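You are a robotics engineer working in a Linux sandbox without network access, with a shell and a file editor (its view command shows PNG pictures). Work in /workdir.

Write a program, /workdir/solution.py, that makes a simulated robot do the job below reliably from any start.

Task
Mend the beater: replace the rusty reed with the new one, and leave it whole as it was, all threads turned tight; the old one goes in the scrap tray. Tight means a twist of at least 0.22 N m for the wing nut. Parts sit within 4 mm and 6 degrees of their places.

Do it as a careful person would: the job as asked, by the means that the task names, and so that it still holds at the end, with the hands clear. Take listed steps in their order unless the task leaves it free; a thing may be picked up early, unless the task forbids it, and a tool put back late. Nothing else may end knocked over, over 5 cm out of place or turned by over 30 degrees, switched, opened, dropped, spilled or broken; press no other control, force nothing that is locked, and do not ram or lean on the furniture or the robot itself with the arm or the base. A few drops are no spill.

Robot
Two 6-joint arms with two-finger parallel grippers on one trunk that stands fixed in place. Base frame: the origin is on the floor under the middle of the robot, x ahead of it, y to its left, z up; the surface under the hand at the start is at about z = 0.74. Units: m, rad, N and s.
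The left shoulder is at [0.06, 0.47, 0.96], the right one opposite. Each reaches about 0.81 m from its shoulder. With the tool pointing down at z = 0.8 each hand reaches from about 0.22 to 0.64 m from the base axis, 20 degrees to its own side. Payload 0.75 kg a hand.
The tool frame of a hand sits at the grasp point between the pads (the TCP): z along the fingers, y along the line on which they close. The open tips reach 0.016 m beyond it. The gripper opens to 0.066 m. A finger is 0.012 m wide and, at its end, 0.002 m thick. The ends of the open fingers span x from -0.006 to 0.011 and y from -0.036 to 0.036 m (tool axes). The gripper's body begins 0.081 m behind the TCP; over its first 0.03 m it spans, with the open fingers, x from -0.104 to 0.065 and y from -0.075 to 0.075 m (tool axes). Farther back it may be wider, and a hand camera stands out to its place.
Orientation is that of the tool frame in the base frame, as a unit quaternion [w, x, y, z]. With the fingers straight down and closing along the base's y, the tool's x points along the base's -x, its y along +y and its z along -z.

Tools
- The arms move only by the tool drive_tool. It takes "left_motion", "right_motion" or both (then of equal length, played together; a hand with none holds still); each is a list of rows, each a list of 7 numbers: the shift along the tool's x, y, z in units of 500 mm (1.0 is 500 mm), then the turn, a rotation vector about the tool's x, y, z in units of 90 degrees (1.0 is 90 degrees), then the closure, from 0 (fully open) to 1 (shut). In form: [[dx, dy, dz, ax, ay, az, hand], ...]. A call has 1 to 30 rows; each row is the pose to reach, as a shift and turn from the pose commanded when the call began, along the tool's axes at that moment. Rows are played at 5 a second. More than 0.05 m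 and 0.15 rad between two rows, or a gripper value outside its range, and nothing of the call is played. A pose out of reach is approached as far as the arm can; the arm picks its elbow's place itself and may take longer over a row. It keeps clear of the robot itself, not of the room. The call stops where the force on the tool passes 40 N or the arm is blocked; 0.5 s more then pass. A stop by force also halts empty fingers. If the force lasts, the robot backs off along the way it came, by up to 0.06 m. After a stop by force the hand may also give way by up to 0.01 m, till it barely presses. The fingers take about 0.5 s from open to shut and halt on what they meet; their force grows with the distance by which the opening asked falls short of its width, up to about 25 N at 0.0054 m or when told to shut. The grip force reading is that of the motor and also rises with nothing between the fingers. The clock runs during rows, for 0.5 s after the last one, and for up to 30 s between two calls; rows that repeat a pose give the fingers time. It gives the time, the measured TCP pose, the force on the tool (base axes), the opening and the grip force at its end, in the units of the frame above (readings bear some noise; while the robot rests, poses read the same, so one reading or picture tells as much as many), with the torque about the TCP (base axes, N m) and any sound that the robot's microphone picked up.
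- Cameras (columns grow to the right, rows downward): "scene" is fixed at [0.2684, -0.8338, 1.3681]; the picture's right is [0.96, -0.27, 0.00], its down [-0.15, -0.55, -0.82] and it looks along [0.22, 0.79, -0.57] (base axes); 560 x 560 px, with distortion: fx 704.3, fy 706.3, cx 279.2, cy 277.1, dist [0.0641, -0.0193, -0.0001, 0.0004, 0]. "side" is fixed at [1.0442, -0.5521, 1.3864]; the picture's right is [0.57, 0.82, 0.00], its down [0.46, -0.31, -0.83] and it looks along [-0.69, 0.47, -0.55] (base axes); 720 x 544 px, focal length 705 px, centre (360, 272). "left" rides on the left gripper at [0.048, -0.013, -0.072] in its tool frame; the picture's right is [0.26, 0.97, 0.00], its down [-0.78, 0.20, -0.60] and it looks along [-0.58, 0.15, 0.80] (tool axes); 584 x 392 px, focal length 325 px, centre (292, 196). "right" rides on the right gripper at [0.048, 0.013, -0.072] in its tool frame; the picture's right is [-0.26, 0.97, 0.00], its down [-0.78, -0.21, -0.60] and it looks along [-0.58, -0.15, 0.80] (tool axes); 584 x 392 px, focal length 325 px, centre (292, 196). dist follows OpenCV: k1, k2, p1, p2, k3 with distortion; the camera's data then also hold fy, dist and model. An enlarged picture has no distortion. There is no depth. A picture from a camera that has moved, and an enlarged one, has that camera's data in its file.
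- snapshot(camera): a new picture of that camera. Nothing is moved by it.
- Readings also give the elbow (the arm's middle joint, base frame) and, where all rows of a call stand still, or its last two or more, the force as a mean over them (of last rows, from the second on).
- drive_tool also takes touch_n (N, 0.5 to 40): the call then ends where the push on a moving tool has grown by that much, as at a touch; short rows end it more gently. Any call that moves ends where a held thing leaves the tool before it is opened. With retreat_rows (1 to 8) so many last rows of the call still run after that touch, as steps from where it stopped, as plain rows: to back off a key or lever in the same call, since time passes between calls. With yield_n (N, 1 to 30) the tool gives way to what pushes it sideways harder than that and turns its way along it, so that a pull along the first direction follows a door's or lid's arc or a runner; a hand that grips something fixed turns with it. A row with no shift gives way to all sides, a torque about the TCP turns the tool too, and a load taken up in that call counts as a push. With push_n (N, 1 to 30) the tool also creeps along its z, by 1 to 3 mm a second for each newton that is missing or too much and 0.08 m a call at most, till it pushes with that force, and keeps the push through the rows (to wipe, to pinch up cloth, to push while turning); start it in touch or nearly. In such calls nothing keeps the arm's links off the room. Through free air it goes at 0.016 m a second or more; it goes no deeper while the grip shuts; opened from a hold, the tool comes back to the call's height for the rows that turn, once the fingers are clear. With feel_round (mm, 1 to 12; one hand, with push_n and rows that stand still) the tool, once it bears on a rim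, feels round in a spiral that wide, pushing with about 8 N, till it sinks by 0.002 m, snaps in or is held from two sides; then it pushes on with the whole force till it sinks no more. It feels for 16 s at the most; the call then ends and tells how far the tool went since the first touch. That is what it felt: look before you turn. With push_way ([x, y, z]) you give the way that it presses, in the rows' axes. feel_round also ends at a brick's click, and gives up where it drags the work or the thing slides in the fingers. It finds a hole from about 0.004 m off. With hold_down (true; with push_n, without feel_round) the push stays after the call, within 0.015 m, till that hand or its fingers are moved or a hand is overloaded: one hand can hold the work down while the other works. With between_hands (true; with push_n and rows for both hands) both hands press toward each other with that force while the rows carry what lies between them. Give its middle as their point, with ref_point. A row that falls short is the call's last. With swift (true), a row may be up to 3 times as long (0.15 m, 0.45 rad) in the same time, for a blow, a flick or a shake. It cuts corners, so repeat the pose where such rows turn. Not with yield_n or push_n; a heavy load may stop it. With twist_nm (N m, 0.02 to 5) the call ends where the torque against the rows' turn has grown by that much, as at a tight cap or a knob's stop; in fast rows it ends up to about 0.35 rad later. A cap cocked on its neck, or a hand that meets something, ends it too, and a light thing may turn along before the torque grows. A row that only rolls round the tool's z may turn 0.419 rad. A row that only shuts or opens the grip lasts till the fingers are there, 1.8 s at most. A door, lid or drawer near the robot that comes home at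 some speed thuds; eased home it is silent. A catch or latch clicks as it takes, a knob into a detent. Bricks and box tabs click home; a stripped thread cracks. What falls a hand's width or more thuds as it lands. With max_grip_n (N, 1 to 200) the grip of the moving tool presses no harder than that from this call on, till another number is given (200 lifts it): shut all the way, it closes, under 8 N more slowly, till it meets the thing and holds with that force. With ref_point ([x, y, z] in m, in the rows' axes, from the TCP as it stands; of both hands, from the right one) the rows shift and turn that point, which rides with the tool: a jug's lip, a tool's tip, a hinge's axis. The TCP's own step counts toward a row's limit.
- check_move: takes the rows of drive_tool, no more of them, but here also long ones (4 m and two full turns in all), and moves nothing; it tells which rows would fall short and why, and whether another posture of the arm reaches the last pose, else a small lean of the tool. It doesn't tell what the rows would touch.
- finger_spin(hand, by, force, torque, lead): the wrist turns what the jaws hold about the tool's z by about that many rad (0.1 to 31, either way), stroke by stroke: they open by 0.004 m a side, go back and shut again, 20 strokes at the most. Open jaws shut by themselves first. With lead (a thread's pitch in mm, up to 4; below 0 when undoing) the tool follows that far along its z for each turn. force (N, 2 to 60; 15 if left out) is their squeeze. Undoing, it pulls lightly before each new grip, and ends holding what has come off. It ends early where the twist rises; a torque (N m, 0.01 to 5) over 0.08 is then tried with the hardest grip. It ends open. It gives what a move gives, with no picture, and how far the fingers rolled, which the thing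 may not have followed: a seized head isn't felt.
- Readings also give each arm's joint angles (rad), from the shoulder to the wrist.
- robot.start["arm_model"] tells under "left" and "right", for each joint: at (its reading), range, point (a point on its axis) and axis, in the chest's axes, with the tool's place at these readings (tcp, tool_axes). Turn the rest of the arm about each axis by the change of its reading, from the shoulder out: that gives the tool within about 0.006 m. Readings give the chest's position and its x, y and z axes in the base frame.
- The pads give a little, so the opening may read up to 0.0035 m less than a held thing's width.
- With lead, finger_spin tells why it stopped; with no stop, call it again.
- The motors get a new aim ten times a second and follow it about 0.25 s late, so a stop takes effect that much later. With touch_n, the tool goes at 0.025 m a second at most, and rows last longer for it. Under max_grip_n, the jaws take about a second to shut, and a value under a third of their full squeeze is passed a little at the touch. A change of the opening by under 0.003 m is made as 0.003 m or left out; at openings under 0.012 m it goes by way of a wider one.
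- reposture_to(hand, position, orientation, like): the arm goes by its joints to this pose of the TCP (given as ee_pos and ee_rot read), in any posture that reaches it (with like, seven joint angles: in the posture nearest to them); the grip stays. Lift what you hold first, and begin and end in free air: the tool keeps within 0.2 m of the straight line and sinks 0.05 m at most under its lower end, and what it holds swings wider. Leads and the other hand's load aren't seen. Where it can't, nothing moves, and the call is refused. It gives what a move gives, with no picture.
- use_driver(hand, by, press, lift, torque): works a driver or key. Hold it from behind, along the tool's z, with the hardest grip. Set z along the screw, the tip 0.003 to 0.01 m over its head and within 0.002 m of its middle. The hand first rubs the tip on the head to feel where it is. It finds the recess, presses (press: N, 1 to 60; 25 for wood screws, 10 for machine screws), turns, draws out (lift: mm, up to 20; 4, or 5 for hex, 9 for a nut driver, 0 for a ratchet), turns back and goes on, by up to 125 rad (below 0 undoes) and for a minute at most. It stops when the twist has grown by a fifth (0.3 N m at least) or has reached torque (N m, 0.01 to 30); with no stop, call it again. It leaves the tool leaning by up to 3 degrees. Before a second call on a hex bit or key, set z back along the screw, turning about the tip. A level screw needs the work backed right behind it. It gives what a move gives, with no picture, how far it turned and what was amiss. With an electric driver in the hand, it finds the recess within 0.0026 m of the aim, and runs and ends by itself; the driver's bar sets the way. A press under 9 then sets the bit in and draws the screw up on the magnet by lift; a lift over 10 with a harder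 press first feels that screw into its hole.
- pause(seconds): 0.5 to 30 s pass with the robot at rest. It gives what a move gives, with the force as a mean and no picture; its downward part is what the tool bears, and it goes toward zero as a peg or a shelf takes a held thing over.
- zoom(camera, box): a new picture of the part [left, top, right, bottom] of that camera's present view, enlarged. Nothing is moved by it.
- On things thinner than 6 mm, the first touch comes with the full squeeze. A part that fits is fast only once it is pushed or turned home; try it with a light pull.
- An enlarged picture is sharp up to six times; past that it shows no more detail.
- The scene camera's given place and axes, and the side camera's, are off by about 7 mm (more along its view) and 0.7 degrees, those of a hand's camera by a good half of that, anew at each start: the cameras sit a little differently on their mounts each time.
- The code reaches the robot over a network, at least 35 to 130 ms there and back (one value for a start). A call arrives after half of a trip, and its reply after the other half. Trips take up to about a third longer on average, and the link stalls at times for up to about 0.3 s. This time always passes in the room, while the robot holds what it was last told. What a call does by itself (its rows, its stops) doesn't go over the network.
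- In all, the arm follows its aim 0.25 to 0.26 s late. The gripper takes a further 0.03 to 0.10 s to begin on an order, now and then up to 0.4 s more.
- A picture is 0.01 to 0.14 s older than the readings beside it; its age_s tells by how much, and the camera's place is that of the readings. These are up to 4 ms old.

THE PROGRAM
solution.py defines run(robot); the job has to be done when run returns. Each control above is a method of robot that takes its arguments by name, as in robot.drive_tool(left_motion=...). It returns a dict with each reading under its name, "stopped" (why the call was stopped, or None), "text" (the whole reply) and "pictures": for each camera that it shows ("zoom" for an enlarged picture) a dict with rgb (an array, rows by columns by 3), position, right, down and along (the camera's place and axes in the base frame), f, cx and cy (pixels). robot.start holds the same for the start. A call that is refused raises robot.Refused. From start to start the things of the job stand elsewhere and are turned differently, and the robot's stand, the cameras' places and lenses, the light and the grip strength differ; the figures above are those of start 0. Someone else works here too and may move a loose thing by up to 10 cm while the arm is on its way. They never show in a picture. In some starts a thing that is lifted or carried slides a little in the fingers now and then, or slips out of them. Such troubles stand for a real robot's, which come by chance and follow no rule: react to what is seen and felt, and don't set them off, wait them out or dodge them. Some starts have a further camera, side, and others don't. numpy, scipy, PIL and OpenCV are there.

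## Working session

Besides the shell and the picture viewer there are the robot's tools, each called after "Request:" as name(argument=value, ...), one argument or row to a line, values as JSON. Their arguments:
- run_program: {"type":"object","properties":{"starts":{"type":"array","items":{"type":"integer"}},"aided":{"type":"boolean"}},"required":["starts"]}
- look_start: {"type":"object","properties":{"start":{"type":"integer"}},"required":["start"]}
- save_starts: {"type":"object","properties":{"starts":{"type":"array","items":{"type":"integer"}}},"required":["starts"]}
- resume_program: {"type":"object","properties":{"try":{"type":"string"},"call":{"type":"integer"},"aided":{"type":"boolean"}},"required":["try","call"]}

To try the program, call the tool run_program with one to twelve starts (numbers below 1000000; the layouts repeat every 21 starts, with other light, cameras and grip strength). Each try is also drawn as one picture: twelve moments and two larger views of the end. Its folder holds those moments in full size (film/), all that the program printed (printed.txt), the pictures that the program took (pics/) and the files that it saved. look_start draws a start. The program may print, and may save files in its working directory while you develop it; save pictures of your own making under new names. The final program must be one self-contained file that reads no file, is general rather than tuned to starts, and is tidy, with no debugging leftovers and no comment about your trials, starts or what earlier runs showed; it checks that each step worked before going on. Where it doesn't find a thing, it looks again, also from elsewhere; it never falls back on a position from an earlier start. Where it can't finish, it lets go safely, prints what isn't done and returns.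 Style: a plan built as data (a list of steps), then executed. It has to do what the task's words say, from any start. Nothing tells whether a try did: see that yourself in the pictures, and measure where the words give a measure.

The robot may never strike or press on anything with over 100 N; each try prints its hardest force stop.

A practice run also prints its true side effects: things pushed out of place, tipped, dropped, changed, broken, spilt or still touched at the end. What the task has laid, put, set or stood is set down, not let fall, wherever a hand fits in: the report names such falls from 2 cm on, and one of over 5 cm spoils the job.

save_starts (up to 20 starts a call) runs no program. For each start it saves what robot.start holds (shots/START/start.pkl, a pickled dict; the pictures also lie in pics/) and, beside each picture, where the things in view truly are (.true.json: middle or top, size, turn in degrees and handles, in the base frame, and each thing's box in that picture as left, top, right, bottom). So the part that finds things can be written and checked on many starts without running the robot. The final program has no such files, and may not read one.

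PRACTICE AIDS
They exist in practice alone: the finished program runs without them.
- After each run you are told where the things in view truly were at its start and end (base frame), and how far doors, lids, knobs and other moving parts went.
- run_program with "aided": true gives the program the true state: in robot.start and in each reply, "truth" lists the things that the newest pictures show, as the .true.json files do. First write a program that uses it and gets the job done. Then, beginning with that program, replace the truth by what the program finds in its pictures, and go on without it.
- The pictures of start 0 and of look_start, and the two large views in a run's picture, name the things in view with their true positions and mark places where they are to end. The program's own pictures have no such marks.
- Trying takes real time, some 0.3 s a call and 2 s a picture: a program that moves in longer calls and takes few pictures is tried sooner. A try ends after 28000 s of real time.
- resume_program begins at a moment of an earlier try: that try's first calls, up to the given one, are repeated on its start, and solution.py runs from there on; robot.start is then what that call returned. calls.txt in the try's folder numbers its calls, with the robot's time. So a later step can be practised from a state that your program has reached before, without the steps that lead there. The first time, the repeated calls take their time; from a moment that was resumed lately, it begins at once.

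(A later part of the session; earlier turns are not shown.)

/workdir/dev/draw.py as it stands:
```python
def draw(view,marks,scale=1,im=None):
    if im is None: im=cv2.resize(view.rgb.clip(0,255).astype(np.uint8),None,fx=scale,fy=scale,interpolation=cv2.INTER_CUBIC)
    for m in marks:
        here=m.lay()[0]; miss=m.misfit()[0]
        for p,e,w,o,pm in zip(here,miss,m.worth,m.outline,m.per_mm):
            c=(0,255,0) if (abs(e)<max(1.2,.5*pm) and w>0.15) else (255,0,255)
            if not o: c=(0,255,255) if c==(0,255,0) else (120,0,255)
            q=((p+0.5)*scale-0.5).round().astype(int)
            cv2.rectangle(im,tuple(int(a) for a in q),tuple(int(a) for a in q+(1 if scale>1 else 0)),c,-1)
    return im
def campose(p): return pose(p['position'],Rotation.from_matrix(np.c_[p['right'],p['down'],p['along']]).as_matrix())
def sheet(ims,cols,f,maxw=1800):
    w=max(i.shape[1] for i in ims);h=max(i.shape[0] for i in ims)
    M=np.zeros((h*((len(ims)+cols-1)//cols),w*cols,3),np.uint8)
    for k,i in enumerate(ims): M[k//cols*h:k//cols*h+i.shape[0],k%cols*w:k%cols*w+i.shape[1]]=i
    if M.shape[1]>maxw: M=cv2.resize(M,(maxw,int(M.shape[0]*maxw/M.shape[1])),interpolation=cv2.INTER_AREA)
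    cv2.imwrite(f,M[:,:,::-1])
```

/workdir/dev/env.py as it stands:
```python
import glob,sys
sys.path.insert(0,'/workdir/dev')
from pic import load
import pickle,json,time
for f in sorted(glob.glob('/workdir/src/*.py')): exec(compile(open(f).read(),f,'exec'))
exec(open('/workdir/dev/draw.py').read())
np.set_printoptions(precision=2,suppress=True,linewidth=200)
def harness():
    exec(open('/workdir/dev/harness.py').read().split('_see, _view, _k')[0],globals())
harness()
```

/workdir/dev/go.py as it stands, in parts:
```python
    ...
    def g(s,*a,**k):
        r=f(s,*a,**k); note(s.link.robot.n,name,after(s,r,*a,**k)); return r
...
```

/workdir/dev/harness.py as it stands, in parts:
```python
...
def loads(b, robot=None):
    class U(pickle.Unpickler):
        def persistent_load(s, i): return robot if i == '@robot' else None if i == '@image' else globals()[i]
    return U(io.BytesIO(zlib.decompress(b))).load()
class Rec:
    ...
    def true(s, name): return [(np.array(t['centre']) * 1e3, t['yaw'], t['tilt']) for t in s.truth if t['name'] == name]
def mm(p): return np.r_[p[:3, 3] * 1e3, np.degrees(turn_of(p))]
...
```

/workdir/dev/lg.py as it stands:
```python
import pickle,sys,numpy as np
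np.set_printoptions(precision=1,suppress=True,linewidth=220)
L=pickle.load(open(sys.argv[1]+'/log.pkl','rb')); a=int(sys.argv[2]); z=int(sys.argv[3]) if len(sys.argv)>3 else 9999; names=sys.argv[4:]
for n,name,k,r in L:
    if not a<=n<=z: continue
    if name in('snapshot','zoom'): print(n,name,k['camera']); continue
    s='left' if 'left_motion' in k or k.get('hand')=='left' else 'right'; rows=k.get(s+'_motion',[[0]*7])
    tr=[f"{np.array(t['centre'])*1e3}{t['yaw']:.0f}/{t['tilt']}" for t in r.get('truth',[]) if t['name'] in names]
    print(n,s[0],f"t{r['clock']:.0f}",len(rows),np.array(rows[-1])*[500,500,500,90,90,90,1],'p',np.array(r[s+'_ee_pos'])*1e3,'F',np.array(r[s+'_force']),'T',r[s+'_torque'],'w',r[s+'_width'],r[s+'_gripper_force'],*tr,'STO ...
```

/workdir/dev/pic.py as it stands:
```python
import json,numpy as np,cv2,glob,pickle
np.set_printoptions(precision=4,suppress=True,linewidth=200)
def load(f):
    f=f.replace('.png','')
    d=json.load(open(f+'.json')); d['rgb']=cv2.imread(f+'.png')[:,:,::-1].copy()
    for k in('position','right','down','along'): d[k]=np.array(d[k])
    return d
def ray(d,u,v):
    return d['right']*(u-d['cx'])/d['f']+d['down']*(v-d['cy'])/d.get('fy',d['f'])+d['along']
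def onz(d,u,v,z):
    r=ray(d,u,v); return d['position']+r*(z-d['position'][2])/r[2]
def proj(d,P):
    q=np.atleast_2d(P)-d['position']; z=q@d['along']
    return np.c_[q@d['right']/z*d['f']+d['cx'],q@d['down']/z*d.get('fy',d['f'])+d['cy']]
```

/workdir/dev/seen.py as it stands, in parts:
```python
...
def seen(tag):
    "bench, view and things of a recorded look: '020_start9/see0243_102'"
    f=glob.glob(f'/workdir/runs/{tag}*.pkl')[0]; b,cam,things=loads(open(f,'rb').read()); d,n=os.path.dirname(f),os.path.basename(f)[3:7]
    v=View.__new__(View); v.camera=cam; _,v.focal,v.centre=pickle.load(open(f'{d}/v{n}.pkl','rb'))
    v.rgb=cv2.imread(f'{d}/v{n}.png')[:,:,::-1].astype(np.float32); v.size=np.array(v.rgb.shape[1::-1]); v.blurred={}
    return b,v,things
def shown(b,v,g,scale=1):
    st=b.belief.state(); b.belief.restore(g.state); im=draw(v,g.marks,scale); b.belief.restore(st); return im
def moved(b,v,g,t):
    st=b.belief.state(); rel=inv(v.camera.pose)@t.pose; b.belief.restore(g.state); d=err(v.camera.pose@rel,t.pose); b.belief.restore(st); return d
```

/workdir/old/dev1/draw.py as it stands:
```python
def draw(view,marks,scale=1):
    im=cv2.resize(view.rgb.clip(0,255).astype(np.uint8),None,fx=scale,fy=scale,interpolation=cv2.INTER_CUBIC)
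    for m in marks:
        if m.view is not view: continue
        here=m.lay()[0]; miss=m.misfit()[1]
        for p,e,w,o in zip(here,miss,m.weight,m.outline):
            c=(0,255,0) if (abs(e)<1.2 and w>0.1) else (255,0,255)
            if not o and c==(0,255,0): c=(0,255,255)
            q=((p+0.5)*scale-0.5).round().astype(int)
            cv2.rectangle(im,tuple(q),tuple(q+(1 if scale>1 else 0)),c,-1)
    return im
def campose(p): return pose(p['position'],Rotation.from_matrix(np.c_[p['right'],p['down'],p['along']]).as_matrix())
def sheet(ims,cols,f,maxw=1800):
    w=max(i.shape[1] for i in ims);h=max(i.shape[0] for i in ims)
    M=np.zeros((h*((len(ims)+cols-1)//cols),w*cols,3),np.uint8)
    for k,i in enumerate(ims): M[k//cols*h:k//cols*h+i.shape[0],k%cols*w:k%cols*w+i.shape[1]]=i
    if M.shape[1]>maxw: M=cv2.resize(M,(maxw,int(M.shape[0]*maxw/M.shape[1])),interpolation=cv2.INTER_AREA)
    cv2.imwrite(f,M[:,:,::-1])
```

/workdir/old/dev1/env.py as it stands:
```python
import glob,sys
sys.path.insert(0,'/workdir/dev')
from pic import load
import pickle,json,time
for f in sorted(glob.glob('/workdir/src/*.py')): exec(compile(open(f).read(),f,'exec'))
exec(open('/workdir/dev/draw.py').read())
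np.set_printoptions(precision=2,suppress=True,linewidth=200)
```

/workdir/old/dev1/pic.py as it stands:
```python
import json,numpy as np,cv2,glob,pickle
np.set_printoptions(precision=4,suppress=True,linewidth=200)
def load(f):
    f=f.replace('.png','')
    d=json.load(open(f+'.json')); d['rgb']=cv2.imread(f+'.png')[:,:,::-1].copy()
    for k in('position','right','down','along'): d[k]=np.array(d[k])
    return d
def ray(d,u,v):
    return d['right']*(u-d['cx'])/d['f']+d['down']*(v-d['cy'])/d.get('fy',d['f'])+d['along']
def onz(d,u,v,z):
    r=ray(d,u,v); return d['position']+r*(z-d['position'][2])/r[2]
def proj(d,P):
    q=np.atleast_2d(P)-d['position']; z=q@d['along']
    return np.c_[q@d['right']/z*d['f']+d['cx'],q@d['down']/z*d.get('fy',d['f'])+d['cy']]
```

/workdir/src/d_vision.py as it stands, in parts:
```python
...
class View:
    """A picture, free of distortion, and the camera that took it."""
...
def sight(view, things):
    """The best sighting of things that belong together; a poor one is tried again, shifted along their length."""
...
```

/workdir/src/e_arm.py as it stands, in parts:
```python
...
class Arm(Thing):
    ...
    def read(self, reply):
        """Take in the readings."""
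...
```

View /tmp/m.png

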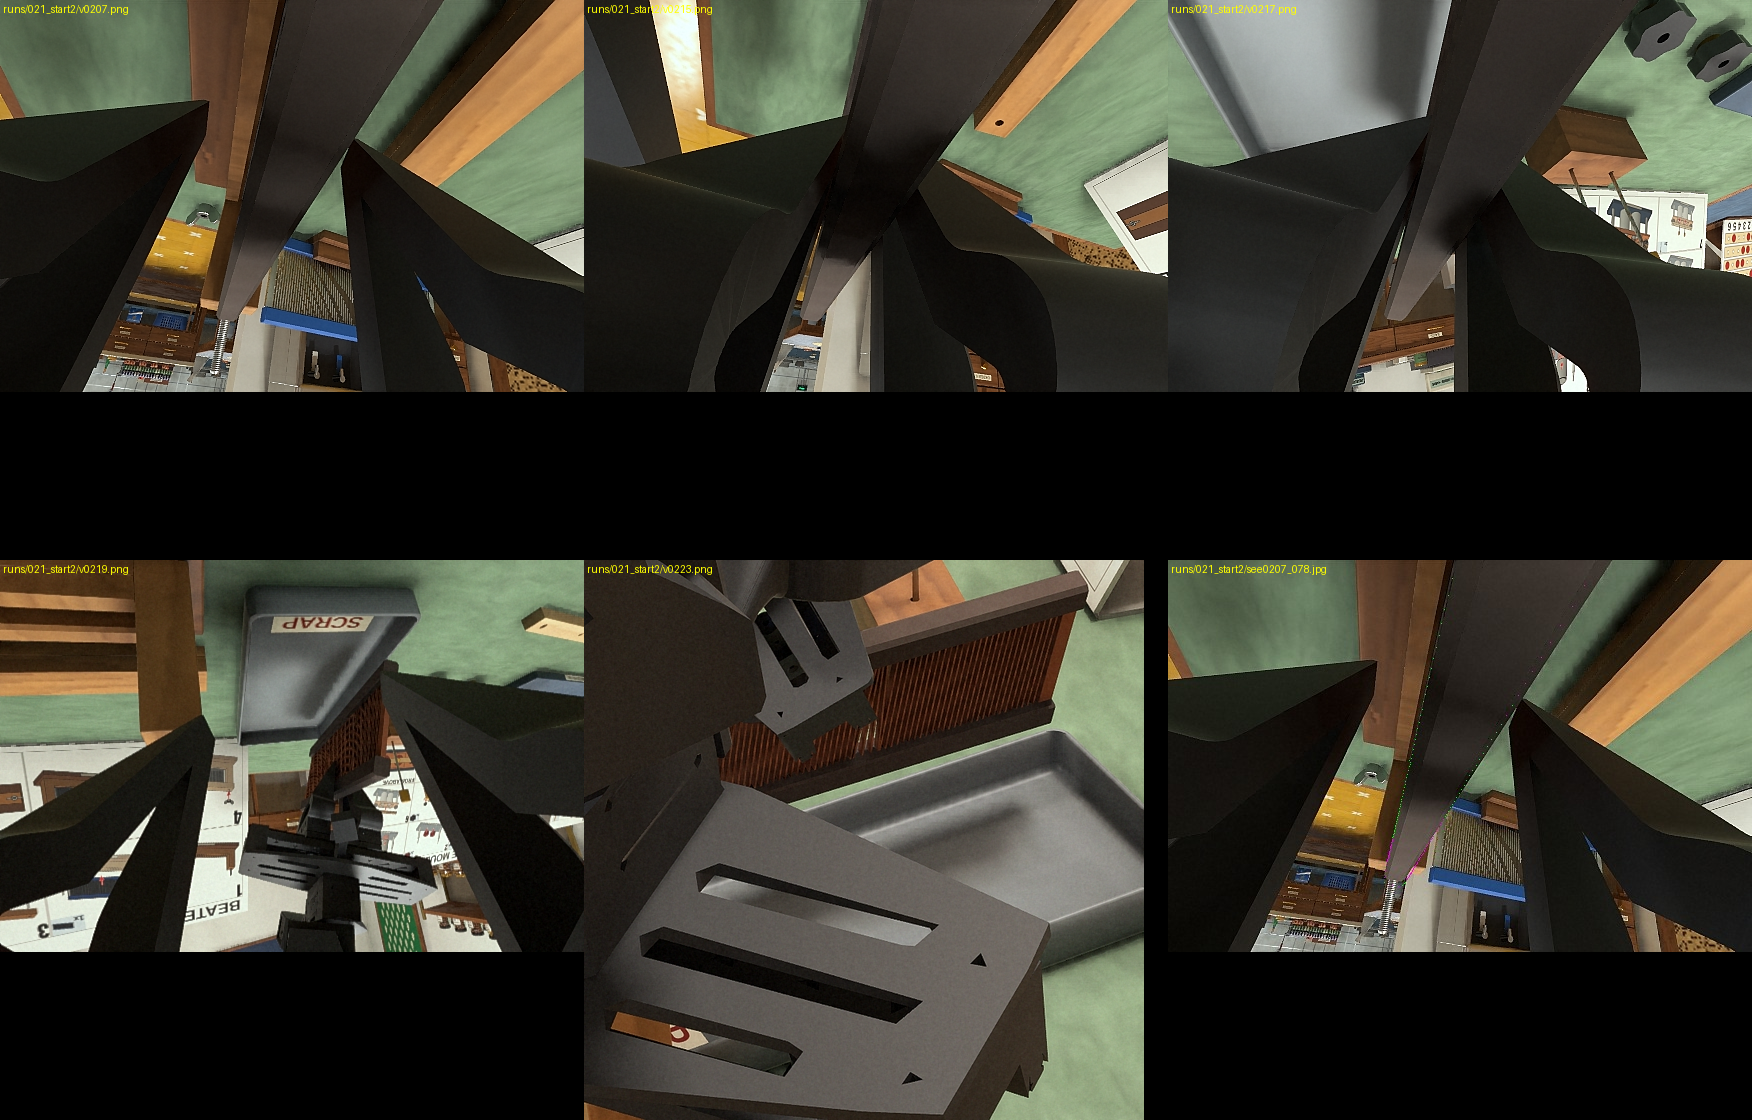

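```bash
cd /workdir; cat /tmp/c1.py /tmp/c2.py dev/seen.py; grep -i tray runs/021_start*/sees.txt | cut -c6-200
```

```text
exec(open('/workdir/dev/seen.py').read())
ims=[]
for tag in sys.argv[1:]:
    b,v,th=seen(tag); g=sight(v,th); print(tag,[t.name for t in th],g.count,round(g.share,2),round(g.surprise,1),moved(b,v,g,th[0])); ims.append(shown(b,v,g,1.5))
sheet(ims,2,'/tmp/m.png')
exec(open('/workdir/dev/seen.py').read())
def raw(d,n,state):
    b=loads(open(state,'rb').read()); name,focal,centre=pickle.load(open(f'{d}/v{n:04d}.pkl','rb'))
    L={i:r for i,t,k,r in pickle.load(open(d+'/log.pkl','rb'))}; r=L[max(i for i in L if i<=n and 'left_ee_pos' in L[i])]
    for a in b.arms: a.read(r)
    cam=[t for t in b.belief.things if t.name==name][0]
    v=View(dict(f=focal[0],fy=focal[1],cx=centre[0]+.5,cy=centre[1]+.5,rgb=cv2.imread(f'{d}/v{n:04d}.png')[:,:,::-1]),cam)
    return b,v,[t for i in L if i<=n for t in L[i].get('truth',[]) if t['name']=='wing nut' and t['centre'][2]<.8][-1]
if __name__=='__main__':
  d='/workdir/runs/020_start2'
  for n in (413,418,426,428,430,432,435):
    b,v,t=raw(d,n,glob.glob(d+'/stateR_418.pkl')[0]); nut=b.nuts['left']; near=nut.pose; nut.found=False; t0=time.time()
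    hubs=np.array([h[:2,3] for h in b.hubs(v,near,.15)[::6]])*1e3
    ok=b.search(v,nut,near,.15); print(n,ok,mm(nut.pose),t['centre'],t['yaw'],hubs.round().tolist(),round(time.time()-t0,1))
exec(open('/workdir/dev/env.py').read())
import os
def seen(tag):
    "bench, view and things of a recorded look: '020_start9/see0243_102'"
    f=glob.glob(f'/workdir/runs/{tag}*.pkl')[0]; b,cam,things=loads(open(f,'rb').read()); d,n=os.path.dirname(f),os.path.basename(f)[3:7]
    v=View.__new__(View); v.camera=cam; _,v.focal,v.centre=pickle.load(open(f'{d}/v{n}.pkl','rb'))
    v.rgb=cv2.imread(f'{d}/v{n}.png')[:,:,::-1].astype(np.float32); v.size=np.array(v.rgb.shape[1::-1]); v.blurred={}
    return b,v,things
def shown(b,v,g,scale=1):
    st=b.belief.state(); b.belief.restore(g.state); im=draw(v,g.marks,scale); b.belief.restore(st); return im
def moved(b,v,g,t):
    st=b.belief.state(); rel=inv(v.camera.pose)@t.pose; b.belief.restore(g.state); d=err(v.camera.pose@rel,t.pose); b.belief.restore(st); return d
021_start1/sees.txt:see0035_020 left  scrap tray ok=True n=143 share=0.97 surprise=3.0 moved=[ 0.66  0.62 -0.27  0.02 -0.03  0.02] prior=[0.61 0.62 0.54 0.18 0.15 0.13] 0.0s
021_start1/sees.txt:see0037_021 left  scrap tray ok=True n=137 share=0.95 surprise=2.2 moved=[-2.17  5.58 -0.33 -0.08 -0.   -0.05] prior=[4.54 4.54 0.75 0.21 0.19 1.41] 0.4s
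021_start1/sees.txt:see0240_085 right scrap tray ok=True n=54 share=0.76 surprise=4.0 moved=[ 4.94  8.05  0.85  0.09 -0.07 -0.28] prior=[4.81 4.8  1.34 0.16 0.15 1.41] 0.5s
021_start14/sees.txt:see0032_018 left  scrap tray ok=True n=137 share=0.91 surprise=13.6 moved=[-1.08 -1.77 -3.22  0.33 -0.06 -0.05] prior=[1.61 2.12 1.18 0.27 0.27 0.2 ] 0.3s
021_start14/sees.txt:see0034_019 left  scrap tray ok=True n=142 share=0.99 surprise=8.1 moved=[ 3.1   2.88 -2.26  0.01  0.33 -0.07] prior=[4.6  4.63 0.88 0.22 0.22 1.41] 0.4s
021_start14/sees.txt:see0201_079 left  scrap tray ok=True n=65 share=1.00 surprise=1.8 moved=[-0.62  1.31 -0.69  0.07  0.12  0.16] prior=[1.24 1.49 0.78 0.19 0.17 0.23] 0.4s
021_start19/sees.txt:see0033_020 left  scrap tray ok=True n=110 share=0.93 surprise=1.9 moved=[-0.98 -2.32 -1.55  0.06  0.15  1.28] prior=[4.91 4.73 1.92 0.21 0.27 1.43] 0.5s
021_start19/sees.txt:see0035_021 left  scrap tray ok=True n=143 share=0.98 surprise=6.9 moved=[-0.02  4.61 -0.54  0.24  0.06  0.1 ] prior=[1.7  1.85 0.93 0.21 0.2  0.2 ] 0.0s
021_start19/sees.txt:see0217_081 left  scrap tray ok=True n=20 share=1.00 surprise=1.4 moved=[-0.52  1.32 -0.54  0.13  0.09  0.04] prior=[1.26 1.21 0.74 0.17 0.16 0.2 ] 0.4s
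021_start2/sees.txt:see0035_020 left  scrap tray ok=True n=116 share=0.82 surprise=6.0 moved=[-2.94  0.76 -1.28  0.14  0.23 -0.11] prior=[1.32 1.43 1.02 0.18 0.18 0.19] 0.2s
021_start2/sees.txt:see0037_021 left  scrap tray ok=True n=144 share=0.96 surprise=7.2 moved=[-2.54  0.85 -1.96  0.01  0.41  0.09] prior=[1.34 1.35 0.81 0.2  0.19 0.17] 0.0s
021_start4/sees.txt:see0034_020 left  scrap tray ok=True n=135 share=0.97 surprise=15.3 moved=[-2.57 -3.5  -3.97  0.36  0.11  0.58] prior=[4.84 4.62 1.11 0.2  0.22 1.42] 0.7s
021_start4/sees.txt:see0036_021 left  scrap tray ok=True n=141 share=0.98 surprise=3.5 moved=[ 3.98  3.03 -1.34 -0.    0.22  0.1 ] prior=[4.67 4.74 0.98 0.22 0.21 1.41] 0.5s
021_start4/sees.txt:see0203_081 left  scrap tray ok=True n=20 share=0.96 surprise=0.0 moved=[ 0.01  0.05  0.    0.01 -0.   -0.02] prior=[1.32 1.4  0.68 0.19 0.18 0.24] 0.3s
021_start6/sees.txt:see0034_020 left  scrap tray ok=True n=136 share=0.97 surprise=6.1 moved=[-0.38 -2.75 -2.64  0.16  0.37 -0.1 ] prior=[4.74 4.6  1.17 0.19 0.22 1.42] 0.4s
021_start6/sees.txt:see0036_021 left  scrap tray ok=True n=143 share=0.97 surprise=3.9 moved=[-0.17  0.01 -1.02 -0.08  0.12 -0.03] prior=[1.1  1.06 0.67 0.2  0.18 0.18] 0.0s
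021_start6/sees.txt:see0198_077 left  scrap tray ok=True n=18 share=1.00 surprise=1.8 moved=[-0.07  1.57 -0.22  0.13  0.07  0.03] prior=[1.16 1.22 0.63 0.17 0.17 0.2 ] 0.4s
021_start7/sees.txt:see0034_020 left  scrap tray ok=True n=138 share=0.96 surprise=18.5 moved=[-4.69 -2.24 -4.06  0.45  0.21  0.85] prior=[22.09 22.06  0.98  0.2   0.22  7.01] 0.8s
021_start7/sees.txt:see0036_021 left  scrap tray ok=True n=142 share=1.00 surprise=2.3 moved=[ 1.74  6.32 -0.58  0.1   0.03  0.05] prior=[4.69 4.72 0.94 0.21 0.21 1.41] 0.4s
021_start7/sees.txt:see0209_081 left  scrap tray ok=True n=41 share=0.98 surprise=2.5 moved=[-0.    1.51  0.51  0.08 -0.02 -0.04] prior=[1.24 1.3  0.6  0.16 0.17 0.21] 0.4s
021_start9/sees.txt:see0036_020 left  scrap tray ok=True n=144 share=0.90 surprise=2.8 moved=[-4.97  0.73  0.56 -0.02 -0.16  0.04] prior=[4.48 4.47 0.67 0.19 0.17 1.41] 0.6s
021_start9/sees.txt:see0038_021 left  scrap tray ok=True n=140 share=0.94 surprise=2.3 moved=[-1.99  5.2   0.18 -0.07 -0.12 -0.03] prior=[4.55 4.54 0.74 0.21 0.19 1.41] 0.5s
021_start9/sees.txt:see0210_081 left  scrap tray ok=True n=43 share=1.00 surprise=2.8 moved=[ 1.31 -1.78  1.07 -0.18 -0.16  0.04] prior=[1.36 1.49 0.79 0.18 0.17 0.22] 0.4s
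```

```bash
cd /workdir; export OMP_NUM_THREADS=1 OPENBLAS_NUM_THREADS=1; cat > /tmp/c3.py <<'E'
__name__='x'
exec(open('/tmp/c2.py').read())
ims=[]
for tag in ('021_start2/see0035','021_start2/see0037','021_start7/see0034','021_start7/see0036'):
    b,v,th=seen(tag); g=sight(v,th); print(tag,g.count,round(g.share,2),round(g.surprise,1),moved(b,v,g,th[0])); ims.append(shown(b,v,g,1.5))
d='/workdir/runs/021_start2'
def raw2(d,n,state):
    b=loads(open(state,'rb').read()); name,focal,centre=pickle.load(open(f'{d}/v{n:04d}.pkl','rb'))
    L={i:r for i,t,k,r in pickle.load(open(d+'/log.pkl','rb'))}; r=L[max(i for i in L if i<=n and 'left_ee_pos' in L[i])]
    for a in b.arms: a.read(r)
    cam=[t for t in b.belief.things if t.name==name][0]
    return b,View(dict(f=focal[0],fy=focal[1],cx=centre[0]+.5,cy=centre[1]+.5,rgb=cv2.imread(f'{d}/v{n:04d}.png')[:,:,::-1]),cam)
for n in (217,219):
    b,v=raw2(d,n,d+'/stateR_220.pkl'); print(mm(b.tray.pose),b.tray.found); g=sight(v,[b.tray]); print(n,g.count,round(g.share,2),round(g.surprise,1),moved(b,v,g,b.tray)); ims.append(shown(b,v,g,1.5))
sheet(ims,2,'/tmp/m.png')
E
python /tmp/c3.py; python - <<'E'
import json
print([t for t in json.load(open('/workdir/shots/2/pics/000_scene.true.json')) if 'tray' in str(t)] if isinstance(json.load(open('/workdir/shots/2/pics/000_scene.true.json')),list) else str(json.load(open('/workdir/shots/2/pics/000_scene.true.json')))[:1500])
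E
```

```text
021_start2/see0035 116 0.82 6.0 [-2.94  0.76 -1.28  0.14  0.23 -0.11]
021_start2/see0037 144 0.96 7.2 [-2.54  0.85 -1.96  0.01  0.41  0.09]
021_start7/see0034 138 0.96 18.5 [-4.69 -2.24 -4.06  0.45  0.21  0.85]
021_start7/see0036 142 1.0 2.3 [ 1.74  6.32 -0.58  0.1   0.03  0.05]
[468.4  157.01 738.     0.     0.   102.38] True
217 17 1.0 3.4 [-0.68  1.95 -0.74  0.19  0.16  0.11]
[468.4  157.01 738.     0.     0.   102.38] True
219 85 0.47 11.0 [-3.05  3.03 -1.25  0.21  0.42  0.23]
{'time_s': 0.0, 'things': [{'name': 'new reed', 'centre': [0.542, -0.35, 0.795], 'size': [0.228, 0.012, 0.09], 'yaw': -6.0, 'tilt': 0, 'foot_top_z': [0.75, 0.84], 'box': [312, 408, 510, 495]}, {'name': 'reed cap', 'centre': [0.46, -0.105, 0.863], 'size': [0.292, 0.034, 0.024], 'yaw': -90.0, 'tilt': 0, 'foot_top_z': [0.851, 0.875], 'box': [239, 220, 329, 377]}, {'name': 'wing nut', 'centre': [0.46, 0.024, 0.885], 'size': [0.04, 0.015, 0.021], 'yaw': -90.0, 'tilt': 0, 'foot_top_z': [0.875, 0.896], 'box': [247, 211, 257, 232]}, {'name': 'wing nut', 'centre': [0.46, -0.234, 0.885], 'size': [0.04, 0.015, 0.021], 'yaw': -90.0, 'tilt': 0, 'foot_top_z': [0.875, 0.896], 'box': [305, 328, 319, 356]}, {'name': 'rusty reed', 'centre': [0.46, -0.105, 0.815], 'size': [0.228, 0.012, 0.09], 'yaw': -90.0, 'tilt': 0, 'foot_top_z': [0.77, 0.86], 'box': [253, 274, 294, 376]}, {'name': 'scrap', 'top': [0.464, 0.159, 0.744], 'size': [0.119, 0.264], 'yaw': -78.0}, {'name': 'scrap tray', 'centre': [0.464, 0.159, 0.752], 'size': [0.125, 0.27, 0.025], 'yaw': -78.0, 'tilt': 0, 'foot_top_z': [0.74, 0.765], 'box': [151, 196, 317, 289]}, {'name': 'loom beater', 'centre': [0.46, -0.105, 0.813], 'size': [0.3, 0.09, 0.147], 'yaw': -90.0, 'tilt': 0, 'foot_top_z': [0.74, 0.887], 'box': [224, 221, 346, 438]}, {'name':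 'wick pin', 'centre': [0.541, 0.341, 0.811], 'size': [0.014, 0.014, 0.13], 'yaw': -90.0, 'tilt': 1, 'foot_top_z': [0.746, 0.876], 'box': [244, 122, 251, 166]}, {'name': 'star knob', 'centre': [0.4
```

View /tmp/m.png

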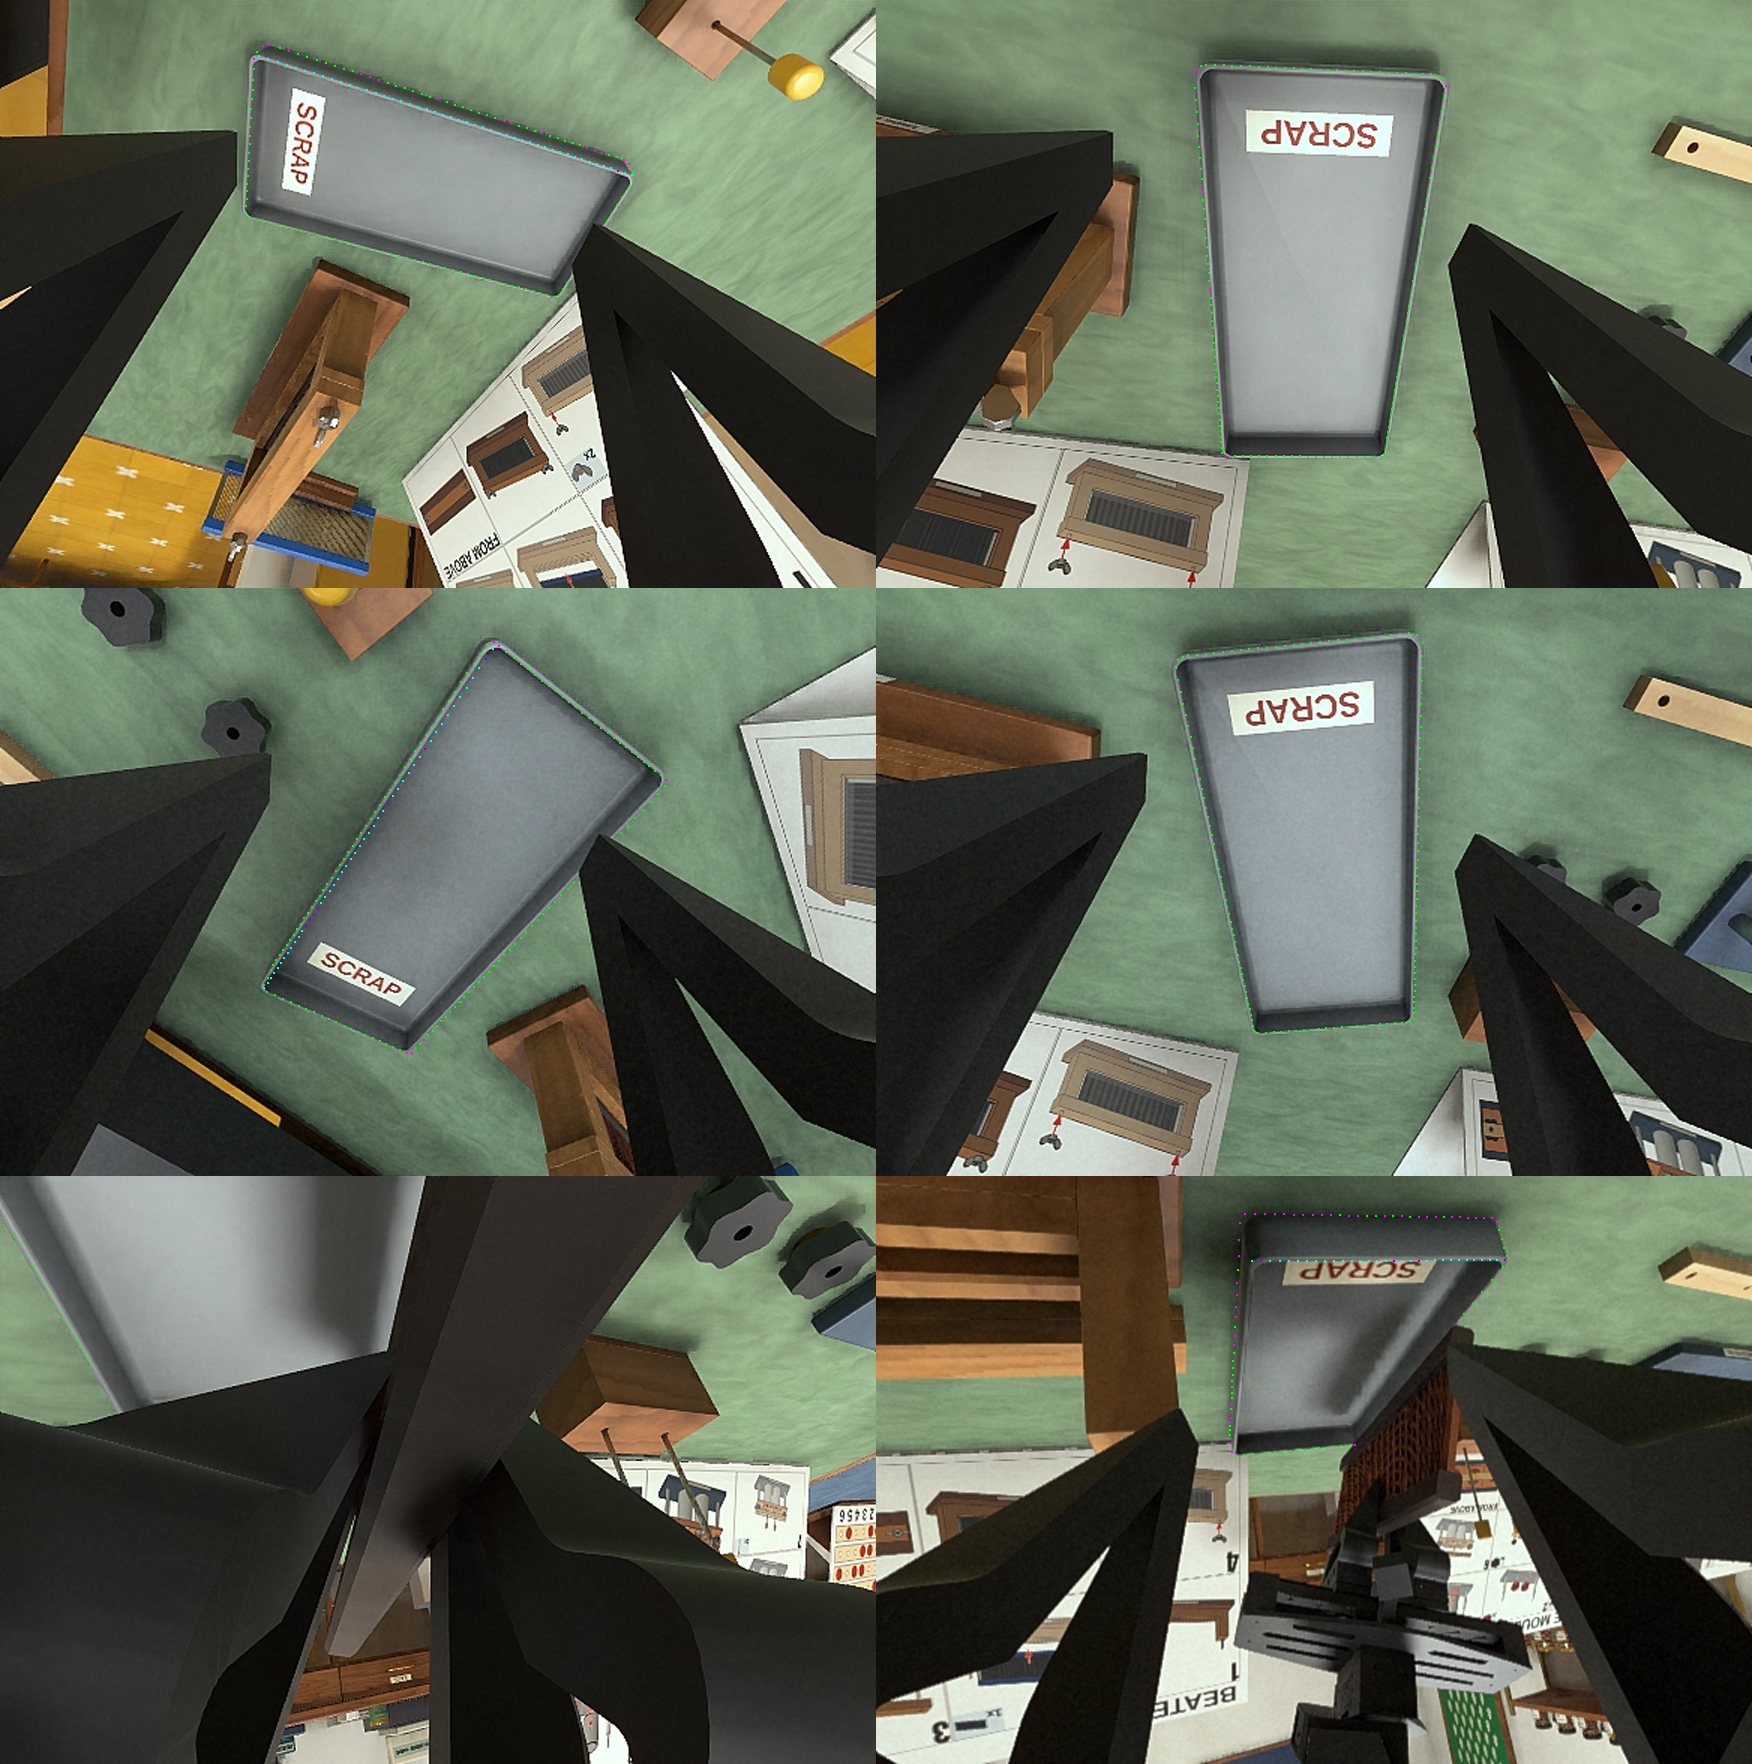

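```bash
cd /workdir; ls runs | tr '\n' ' '; echo; python - <<'E'
import glob,pickle
for f in sorted(glob.glob('runs/*/log.pkl')):
    try: L=pickle.load(open(f,'rb'))
    except Exception as e: continue
    ev=[(n,(r.get('stopped') or '')[16:62],r.get('heard')) for n,t,k,r in L if r.get('heard') or 'left the tool' in (r.get('stopped') or '')]
    print(f[5:-8],L[0][0] if L else 0,L[-1][0] if L else 0,ev)
E
ls runs/021_start7 | grep -v -E '^(see|v0|state)'
```

```text
003_start0 004_start18 005_start18 005_start6 006_start18 007_start18 008_start1 008_start10 008_start19 008_start6 009_start1 009_start10 009_start19 009_start6 010_start1 010_start19 010_start6 011_start6 012_start6 013_start6 014_start6 015_start19 015_start6 016_start6 017_start6 018_start6 019_start6 020_start0 020_start14 020_start18 020_start2 020_start3 020_start4 020_start7 020_start9 021_start1 021_start14 021_start19 021_start2 021_start4 021_start6 021_start7 021_start9 
calls.txt
film
film.png
log.pkl
pics
printed.txt
solution.py
trace.txtTraceback (most recent call last):
  File "<stdin>", line 5, in <module>
ValueError: too many values to unpack (expected 4)
```

```bash
cd /workdir; python - <<'E'
import glob,pickle
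for f in sorted(glob.glob('runs/*/log.pkl')):
    try:
        L=pickle.load(open(f,'rb'))
        ev=[(n,(r.get('stopped') or '')[16:62],r.get('heard')) for n,t,k,r in L if r.get('heard') or 'left the tool' in (r.get('stopped') or '')]
    except Exception as e: continue
    print(f[5:-8],L[0][0] if L else 0,L[-1][0] if L else 0,ev)
L=pickle.load(open('runs/021_start7/log.pkl','rb'))
for n,t,k,r in L:
    if n==305: print(r['text'][:1500]); print(len(k['left_motion'])); print(r.keys())
E
python dev/lg.py runs/021_start7 300 308 'reed cap' | cut -c1-220
```

```text
006_start18 1 134 []
007_start18 135 184 []
008_start1 1 37 []
008_start10 1 26 []
008_start19 1 40 []
008_start6 1 38 []
009_start1 1 57 []
009_start10 1 52 []
009_start19 1 55 []
009_start6 1 88 []
010_start1 1 213 [(213, ' (right hand): the held thing left the tool; t', None)]
010_start19 1 184 [(184, ' (left hand): the held thing left the tool; th', 'thud, thud')]
010_start6 1 218 [(218, ' (right hand): the held thing left the tool; t', None)]
012_start6 206 215 []
013_start6 206 223 []
014_start6 206 456 []
015_start19 1 44 []
015_start6 1 44 []
016_start6 457 545 [(543, ' (right hand): the held thing left the tool; t', None)]
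018_start6 457 494 []
019_start6 457 555 []
020_start0 1 474 []
020_start14 1 283 []
020_start18 1 435 [(359, ' (right hand): the held thing left the tool; t', None)]
020_start2 1 471 []
020_start3 1 559 [(524, ' (left hand): the held thing left the tool; th', None)]
020_start4 1 289 []
020_start7 1 228 []
020_start9 1 398 []
021_start1 1 537 [(497, ' (left hand): the held thing left the tool; th', None)]
021_start14 1 544 []
021_start19 1 566 []
021_start2 1 227 []
021_start4 1 501 [(459, ' (left hand): the held thing left the tool; th', None)]
021_start6 1 502 []
021_start7 1 476 [(305, '0 (left hand): the held thing left the tool; t', 'thud')]
021_start9 1 517 []
clock: 643.7
left_ee_pos: [0.3589, 0.0358, 1.0114]
left_ee_rot: [0.019, 0.71, 0.704, 0.014]
left_force: [4.0, -4.5, 2.0]
left_torque: [0.23, 0.05, 0.0]
left_width: 0.0219
left_gripper_force: 0.0
left_joint angles: [0.981, 0.625, 0.0, 0.803, -0.035, 1.682, -0.602]
left_elbow: [0.184, 0.284, 1.1679]
right_ee_pos: [0.2962, -0.3724, 1.1079]
right_ee_rot: [0.091, -0.43, 0.897, 0.049]
right_force: [0.5, 0.1, 1.3]
right_torque: [-0.06, 0.12, 0.03]
right_width: 0.0399
right_gripper_force: 0.0
right_joint angles: [0.295, -0.443, 0.0, 1.857, 0.124, 1.562, -0.59]
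right_elbow: [-0.0122, -0.492, 1.257]
left joints allow a turn about the tool's z of: [2.443, -3.665]
chest position: [-0.0, -0.0001, 0.9603]
chest axes: [[1.0, 0.0, 0.0], [0.0, 1.0, 0.0], [0.0, 0.0, 1.0]]
heard: thud
stopped in row 10 (left hand): the held thing left the tool; the commanded pose is now the measured one
20
dict_keys(['stopped', 'text', 'clock', 'left_ee_pos', 'left_ee_rot', 'left_force', 'left_torque', 'left_width', 'left_gripper_force', 'left_joint angles', 'left_elbow', 'right_ee_pos', 'right_ee_rot', 'right_force', 'right_torque', 'right_width', 'right_gripper_force', 'right_joint angles', 'right_elbow', "left joints allow a turn about the tool's z of", 'chest position', 'chest axes', 'heard', 'stopped in row 10 (left hand)', 'truth', 'real'])
300 l t635 2 [-3.3  0.  -0.  -0.  -0.9  0.5  0.2] p [274.7  24.9 759.2] F [ 2.9 -6.8 -3.9] T [0.22, 0.03, -0.02] w 0.0559 0.1 [276.  38. 752.]-90/0  
301 l t636 2 [ 2.8  0.2 -0.  -0.1  0.8  0.3  0.2] p [274.1  26.3 759.4] F [ 1.1 -3.2 -4.1] T [-0.18, -0.06, 0.06] w 0.0559 0.1 [276.  38. 752.]-90/0  
302 l t637 4 [0.  0.  0.  0.  0.  0.  0.7] p [274.6  26.5 759.7] F [ 2.9 -8.6  0.3] T [0.13, 0.12, 0.05] w 0.0336 30.1 [276.  39. 752.]-90/0  
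303 l t640 10 [ -3.7   5.1 -53.1  -0.7  -0.4  -0.3   0.7] p [275.4  27.6 806.7] F [-0.1 -1.4 -7.3] T [-0.22, -0.05, 0.0] w 0.0336 30.0 [276.  39. 799.]-90/0  
304 snapshot left
305 l t644 20 [  5.5 111.6 -89.2   1.1   1.9  -0.3   0.7] p [ 358.9   35.8 1011.4] F [ 4.  -4.5  2. ] T [0.23, 0.05, 0.0] w 0.0219 0.0 [296.  31. 752.]-97/180 STOP 
306 l t645 3 [0.  0.  0.  0.  0.  0.  0.3] p [ 358.5   36.3 1011.4] F [-2.8  4.5 -2.5] T [-0.2, -0.08, -0.02] w 0.0467 0.1 [296.  31. 752.]-97/180  
307 r t646 3 [0.  0.  0.  0.  0.  0.  0.2] p [ 296.1 -372.5 1107.9] F [-2.2 -0.5 -2.4] T [0.13, -0.18, -0.01] w 0.0559 0.0 [296.  31. 752.]-97/180  
308 zoom scene
```

View /workdir/runs/021_start7/film.png

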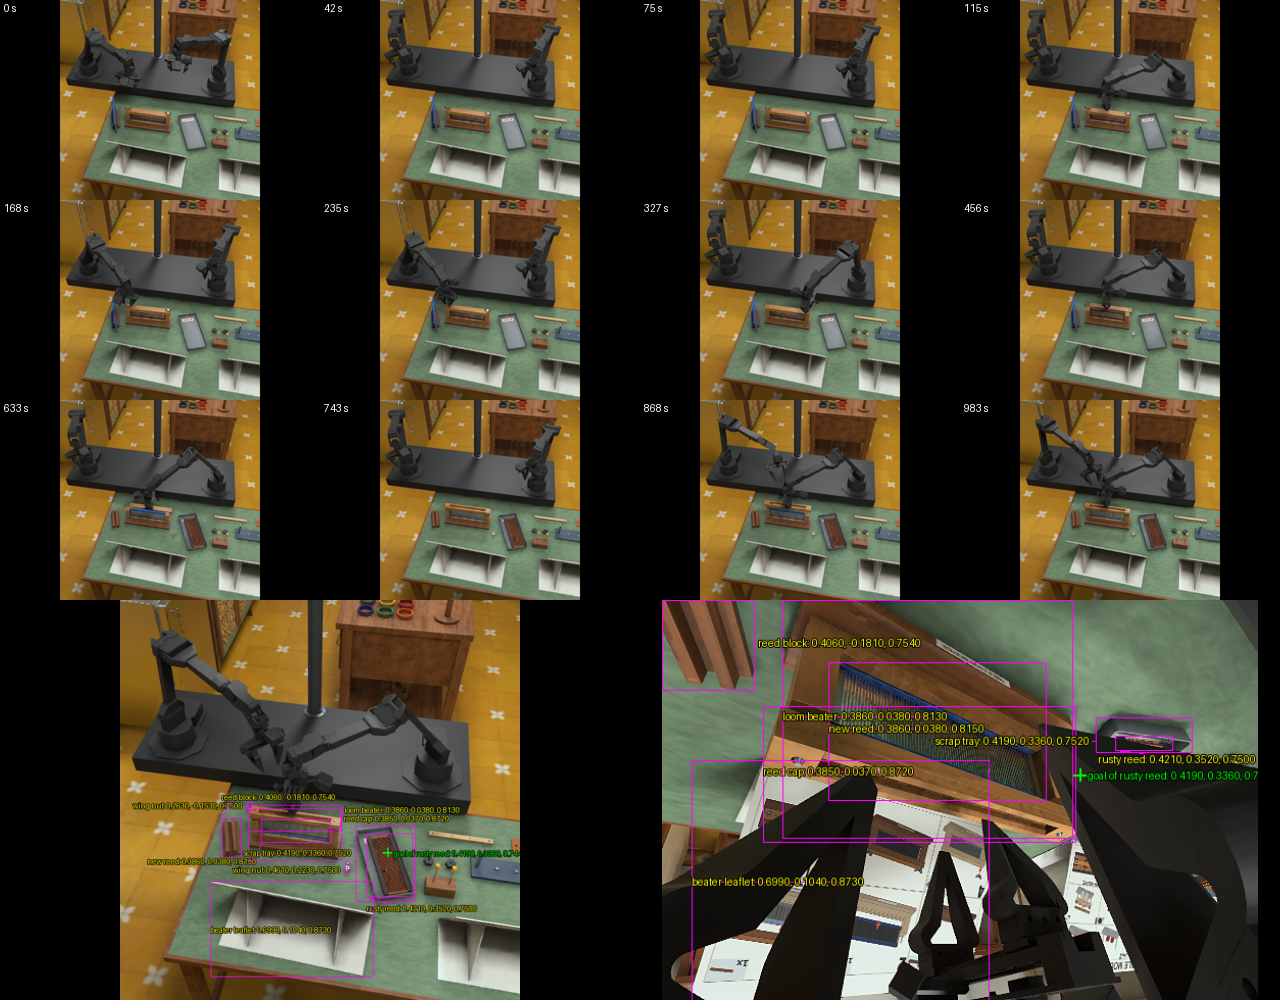

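```bash
cd /workdir; export OMP_NUM_THREADS=1 OPENBLAS_NUM_THREADS=1; cat > /tmp/sl.py <<'E'
exec(open('/workdir/dev/env.py').read())
for d in sys.argv[1:]:
    L=pickle.load(open(d+'/log.pkl','rb')); T=open(d+'/trace.txt').read().splitlines()
    for line in T:
        w=line.split()
        if 'shut_on' in line and 'beater' in line:
            n=int(w[0]); s=w[2]; out=[]
            for i,t,k,r in L:
                if n<=i<=n+5 and t=='drive_tool':
                    b=[x for x in r['truth'] if x['name']=='loom beater'][0]
                    out.append(f"{(np.array(r[s+'_ee_pos'])*1e3).round().astype(int).tolist()} b{(np.array(b['centre'])*1e3).round().astype(int).tolist()}{b['yaw']:.0f}/{b['tilt']}")
            print(d[-7:],n,s[0],' | '.join(out[:5]))
E
python /tmp/sl.py runs/021_start{1,19,4,9,14,2,7}
```

```text
_start1 50 r [510, -100, 866] b[510, -105, 813]-90/0 | [447, -78, 868] b[448, -83, 814]-97/1 | [364, -36, 869] b[365, -43, 814]-101/2 | [366, -36, 868] b[367, -43, 814]-101/0 | [365, -36, 866] b[367, -43, 813]-101/0
_start1 70 r [370, -35, 868] b[367, -43, 813]-101/0 | [358, -29, 868] b[355, -37, 814]-101/0 | [349, -24, 868] b[346, -32, 813]-100/0 | [349, -23, 868] b[346, -32, 813]-100/0 | [350, -23, 869] b[346, -32, 813]-100/0
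_start1 509 r [344, -26, 868] b[344, -31, 813]-98/0 | [412, -51, 867] b[411, -55, 814]-93/1 | [500, -85, 867] b[498, -89, 815]-89/2 | [501, -85, 867] b[499, -88, 815]-89/2 | [503, -84, 865] b[496, -89, 813]-89/0
_start1 530 r [497, -84, 867] b[497, -89, 814]-89/1 | [496, -86, 867] b[496, -90, 814]-88/1 | [505, -97, 867] b[505, -102, 814]-89/1 | [505, -97, 867] b[505, -102, 814]-89/1 | [505, -96, 868] b[504, -102, 813]-89/0
start19 47 r [462, -60, 871] b[460, -55, 813]-90/0 | [434, -54, 871] b[433, -48, 814]-92/1 | [388, -29, 871] b[386, -22, 814]-91/1 | [388, -28, 871] b[386, -22, 814]-91/1 | [388, -28, 871] b[387, -22, 813]-91/0
start19 543 r [384, -28, 872] b[381, -23, 814]-94/0 | [410, -34, 874] b[407, -30, 814]-91/1 | [447, -44, 874] b[444, -41, 814]-88/1 | [447, -45, 874] b[444, -41, 814]-88/1 | [448, -45, 873] b[442, -41, 813]-88/0
start19 559 r [445, -46, 869] b[443, -41, 813]-88/0 | [445, -46, 870] b[442, -41, 814]-88/1 | [458, -60, 870] b[456, -55, 814]-90/1 | [458, -63, 871] b[456, -58, 815]-90/1 | [458, -63, 870] b[454, -59, 813]-90/0
_start4 44 r [461, -55, 866] b[460, -55, 813]-90/0 | [447, -59, 867] b[447, -58, 814]-91/1 | [373, -49, 867] b[373, -48, 814]-92/1 | [373, -49, 867] b[373, -49, 814]-92/1 | [372, -50, 868] b[374, -49, 813]-92/0
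_start4 476 r [373, -49, 870] b[372, -51, 813]-92/0 | [400, -43, 871] b[397, -44, 814]-90/2 | [444, -39, 871] b[441, -40, 814]-88/2 | [444, -39, 871] b[441, -40, 814]-88/2 | [443, -40, 867] b[439, -40, 813]-88/0
_start4 494 r [440, -39, 869] b[439, -40, 813]-88/0 | [441, -39, 869] b[439, -40, 814]-88/1 | [455, -48, 869] b[453, -49, 814]-89/0 | [455, -48, 869] b[453, -49, 814]-89/0 | [456, -47, 869] b[453, -49, 813]-89/0
_start9 46 r [461, -151, 866] b[460, -155, 813]-90/0 | [438, -153, 866] b[437, -157, 814]-86/0 | [356, -113, 866] b[356, -117, 813]-72/0 | [355, -113, 866] b[355, -117, 813]-72/0 | [356, -112, 866] b[356, -117, 813]-72/0
_start9 493 r [347, -104, 869] b[346, -108, 814]-72/0 | [370, -145, 869] b[369, -149, 813]-75/0 | [449, -136, 870] b[444, -140, 816]-89/4 | [450, -135, 870] b[444, -140, 816]-89/4 | [451, -135, 868] b[439, -140, 813]-89/0
_start9 510 r [440, -135, 867] b[438, -140, 813]-89/0 | [438, -139, 867] b[437, -144, 813]-88/0 | [451, -141, 868] b[447, -146, 814]-89/2 | [451, -141, 868] b[447, -146, 814]-89/2 | [450, -141, 867] b[445, -146, 813]-89/0
start14 47 r [566, -162, 880] b[560, -155, 813]-90/0 | [516, -179, 879] b[511, -173, 813]-91/0 | [356, -134, 877] b[351, -128, 813]-91/0 | [356, -134, 877] b[350, -128, 813]-91/0 | [357, -133, 882] b[351, -128, 813]-91/0
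start14 473 r [356, -137, 873] b[352, -130, 813]-93/0 | [449, -157, 876] b[441, -151, 815]-91/3 | [551, -142, 877] b[543, -137, 815]-89/4 | [551, -142, 877] b[543, -137, 815]-89/4 | [552, -143, 873] b[539, -137, 813]-89/0
start14 490 r [543, -142, 875] b[539, -137, 813]-89/0 | [545, -142, 876] b[540, -137, 814]-89/1 | [552, -145, 876] b[546, -141, 814]-88/1 | [552, -145, 876] b[546, -141, 814]-88/1 | [553, -146, 876] b[545, -141, 813]-88/0
start14 506 r [549, -146, 876] b[545, -141, 813]-88/0 | [550, -146, 876] b[545, -141, 814]-88/0 | [552, -146, 877] b[546, -141, 814]-88/1 | [552, -146, 877] b[546, -141, 814]-88/1 | [553, -146, 876] b[545, -141, 813]-88/0
start14 522 r [550, -146, 875] b[545, -141, 813]-88/0 | [550, -146, 875] b[545, -141, 813]-88/0 | [552, -146, 876] b[546, -141, 814]-88/1 | [552, -146, 876] b[546, -141, 814]-88/1 | [552, -146, 876] b[545, -141, 813]-88/0
start14 538 r [549, -146, 875] b[545, -141, 813]-88/0 | [550, -146, 875] b[546, -141, 813]-88/0 | [552, -146, 875] b[547, -141, 814]-89/1 | [552, -146, 875] b[547, -141, 814]-89/1 | [552, -147, 875] b[546, -141, 813]-89/0
_start2 50 r [460, -100, 871] b[460, -105, 813]-90/0 | [413, -106, 871] b[415, -111, 814]-86/1 | [356, -105, 871] b[358, -110, 814]-81/1 | [356, -104, 871] b[358, -110, 814]-81/1 | [355, -104, 872] b[358, -109, 813]-81/0
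_start7 44 l [410, 44, 868] b[410, 45, 813]-90/0 | [401, 45, 869] b[402, 47, 814]-89/1 | [380, 40, 869] b[381, 42, 814]-88/1 | [380, 40, 869] b[381, 42, 814]-88/1 | [380, 41, 869] b[382, 42, 813]-88/0
```

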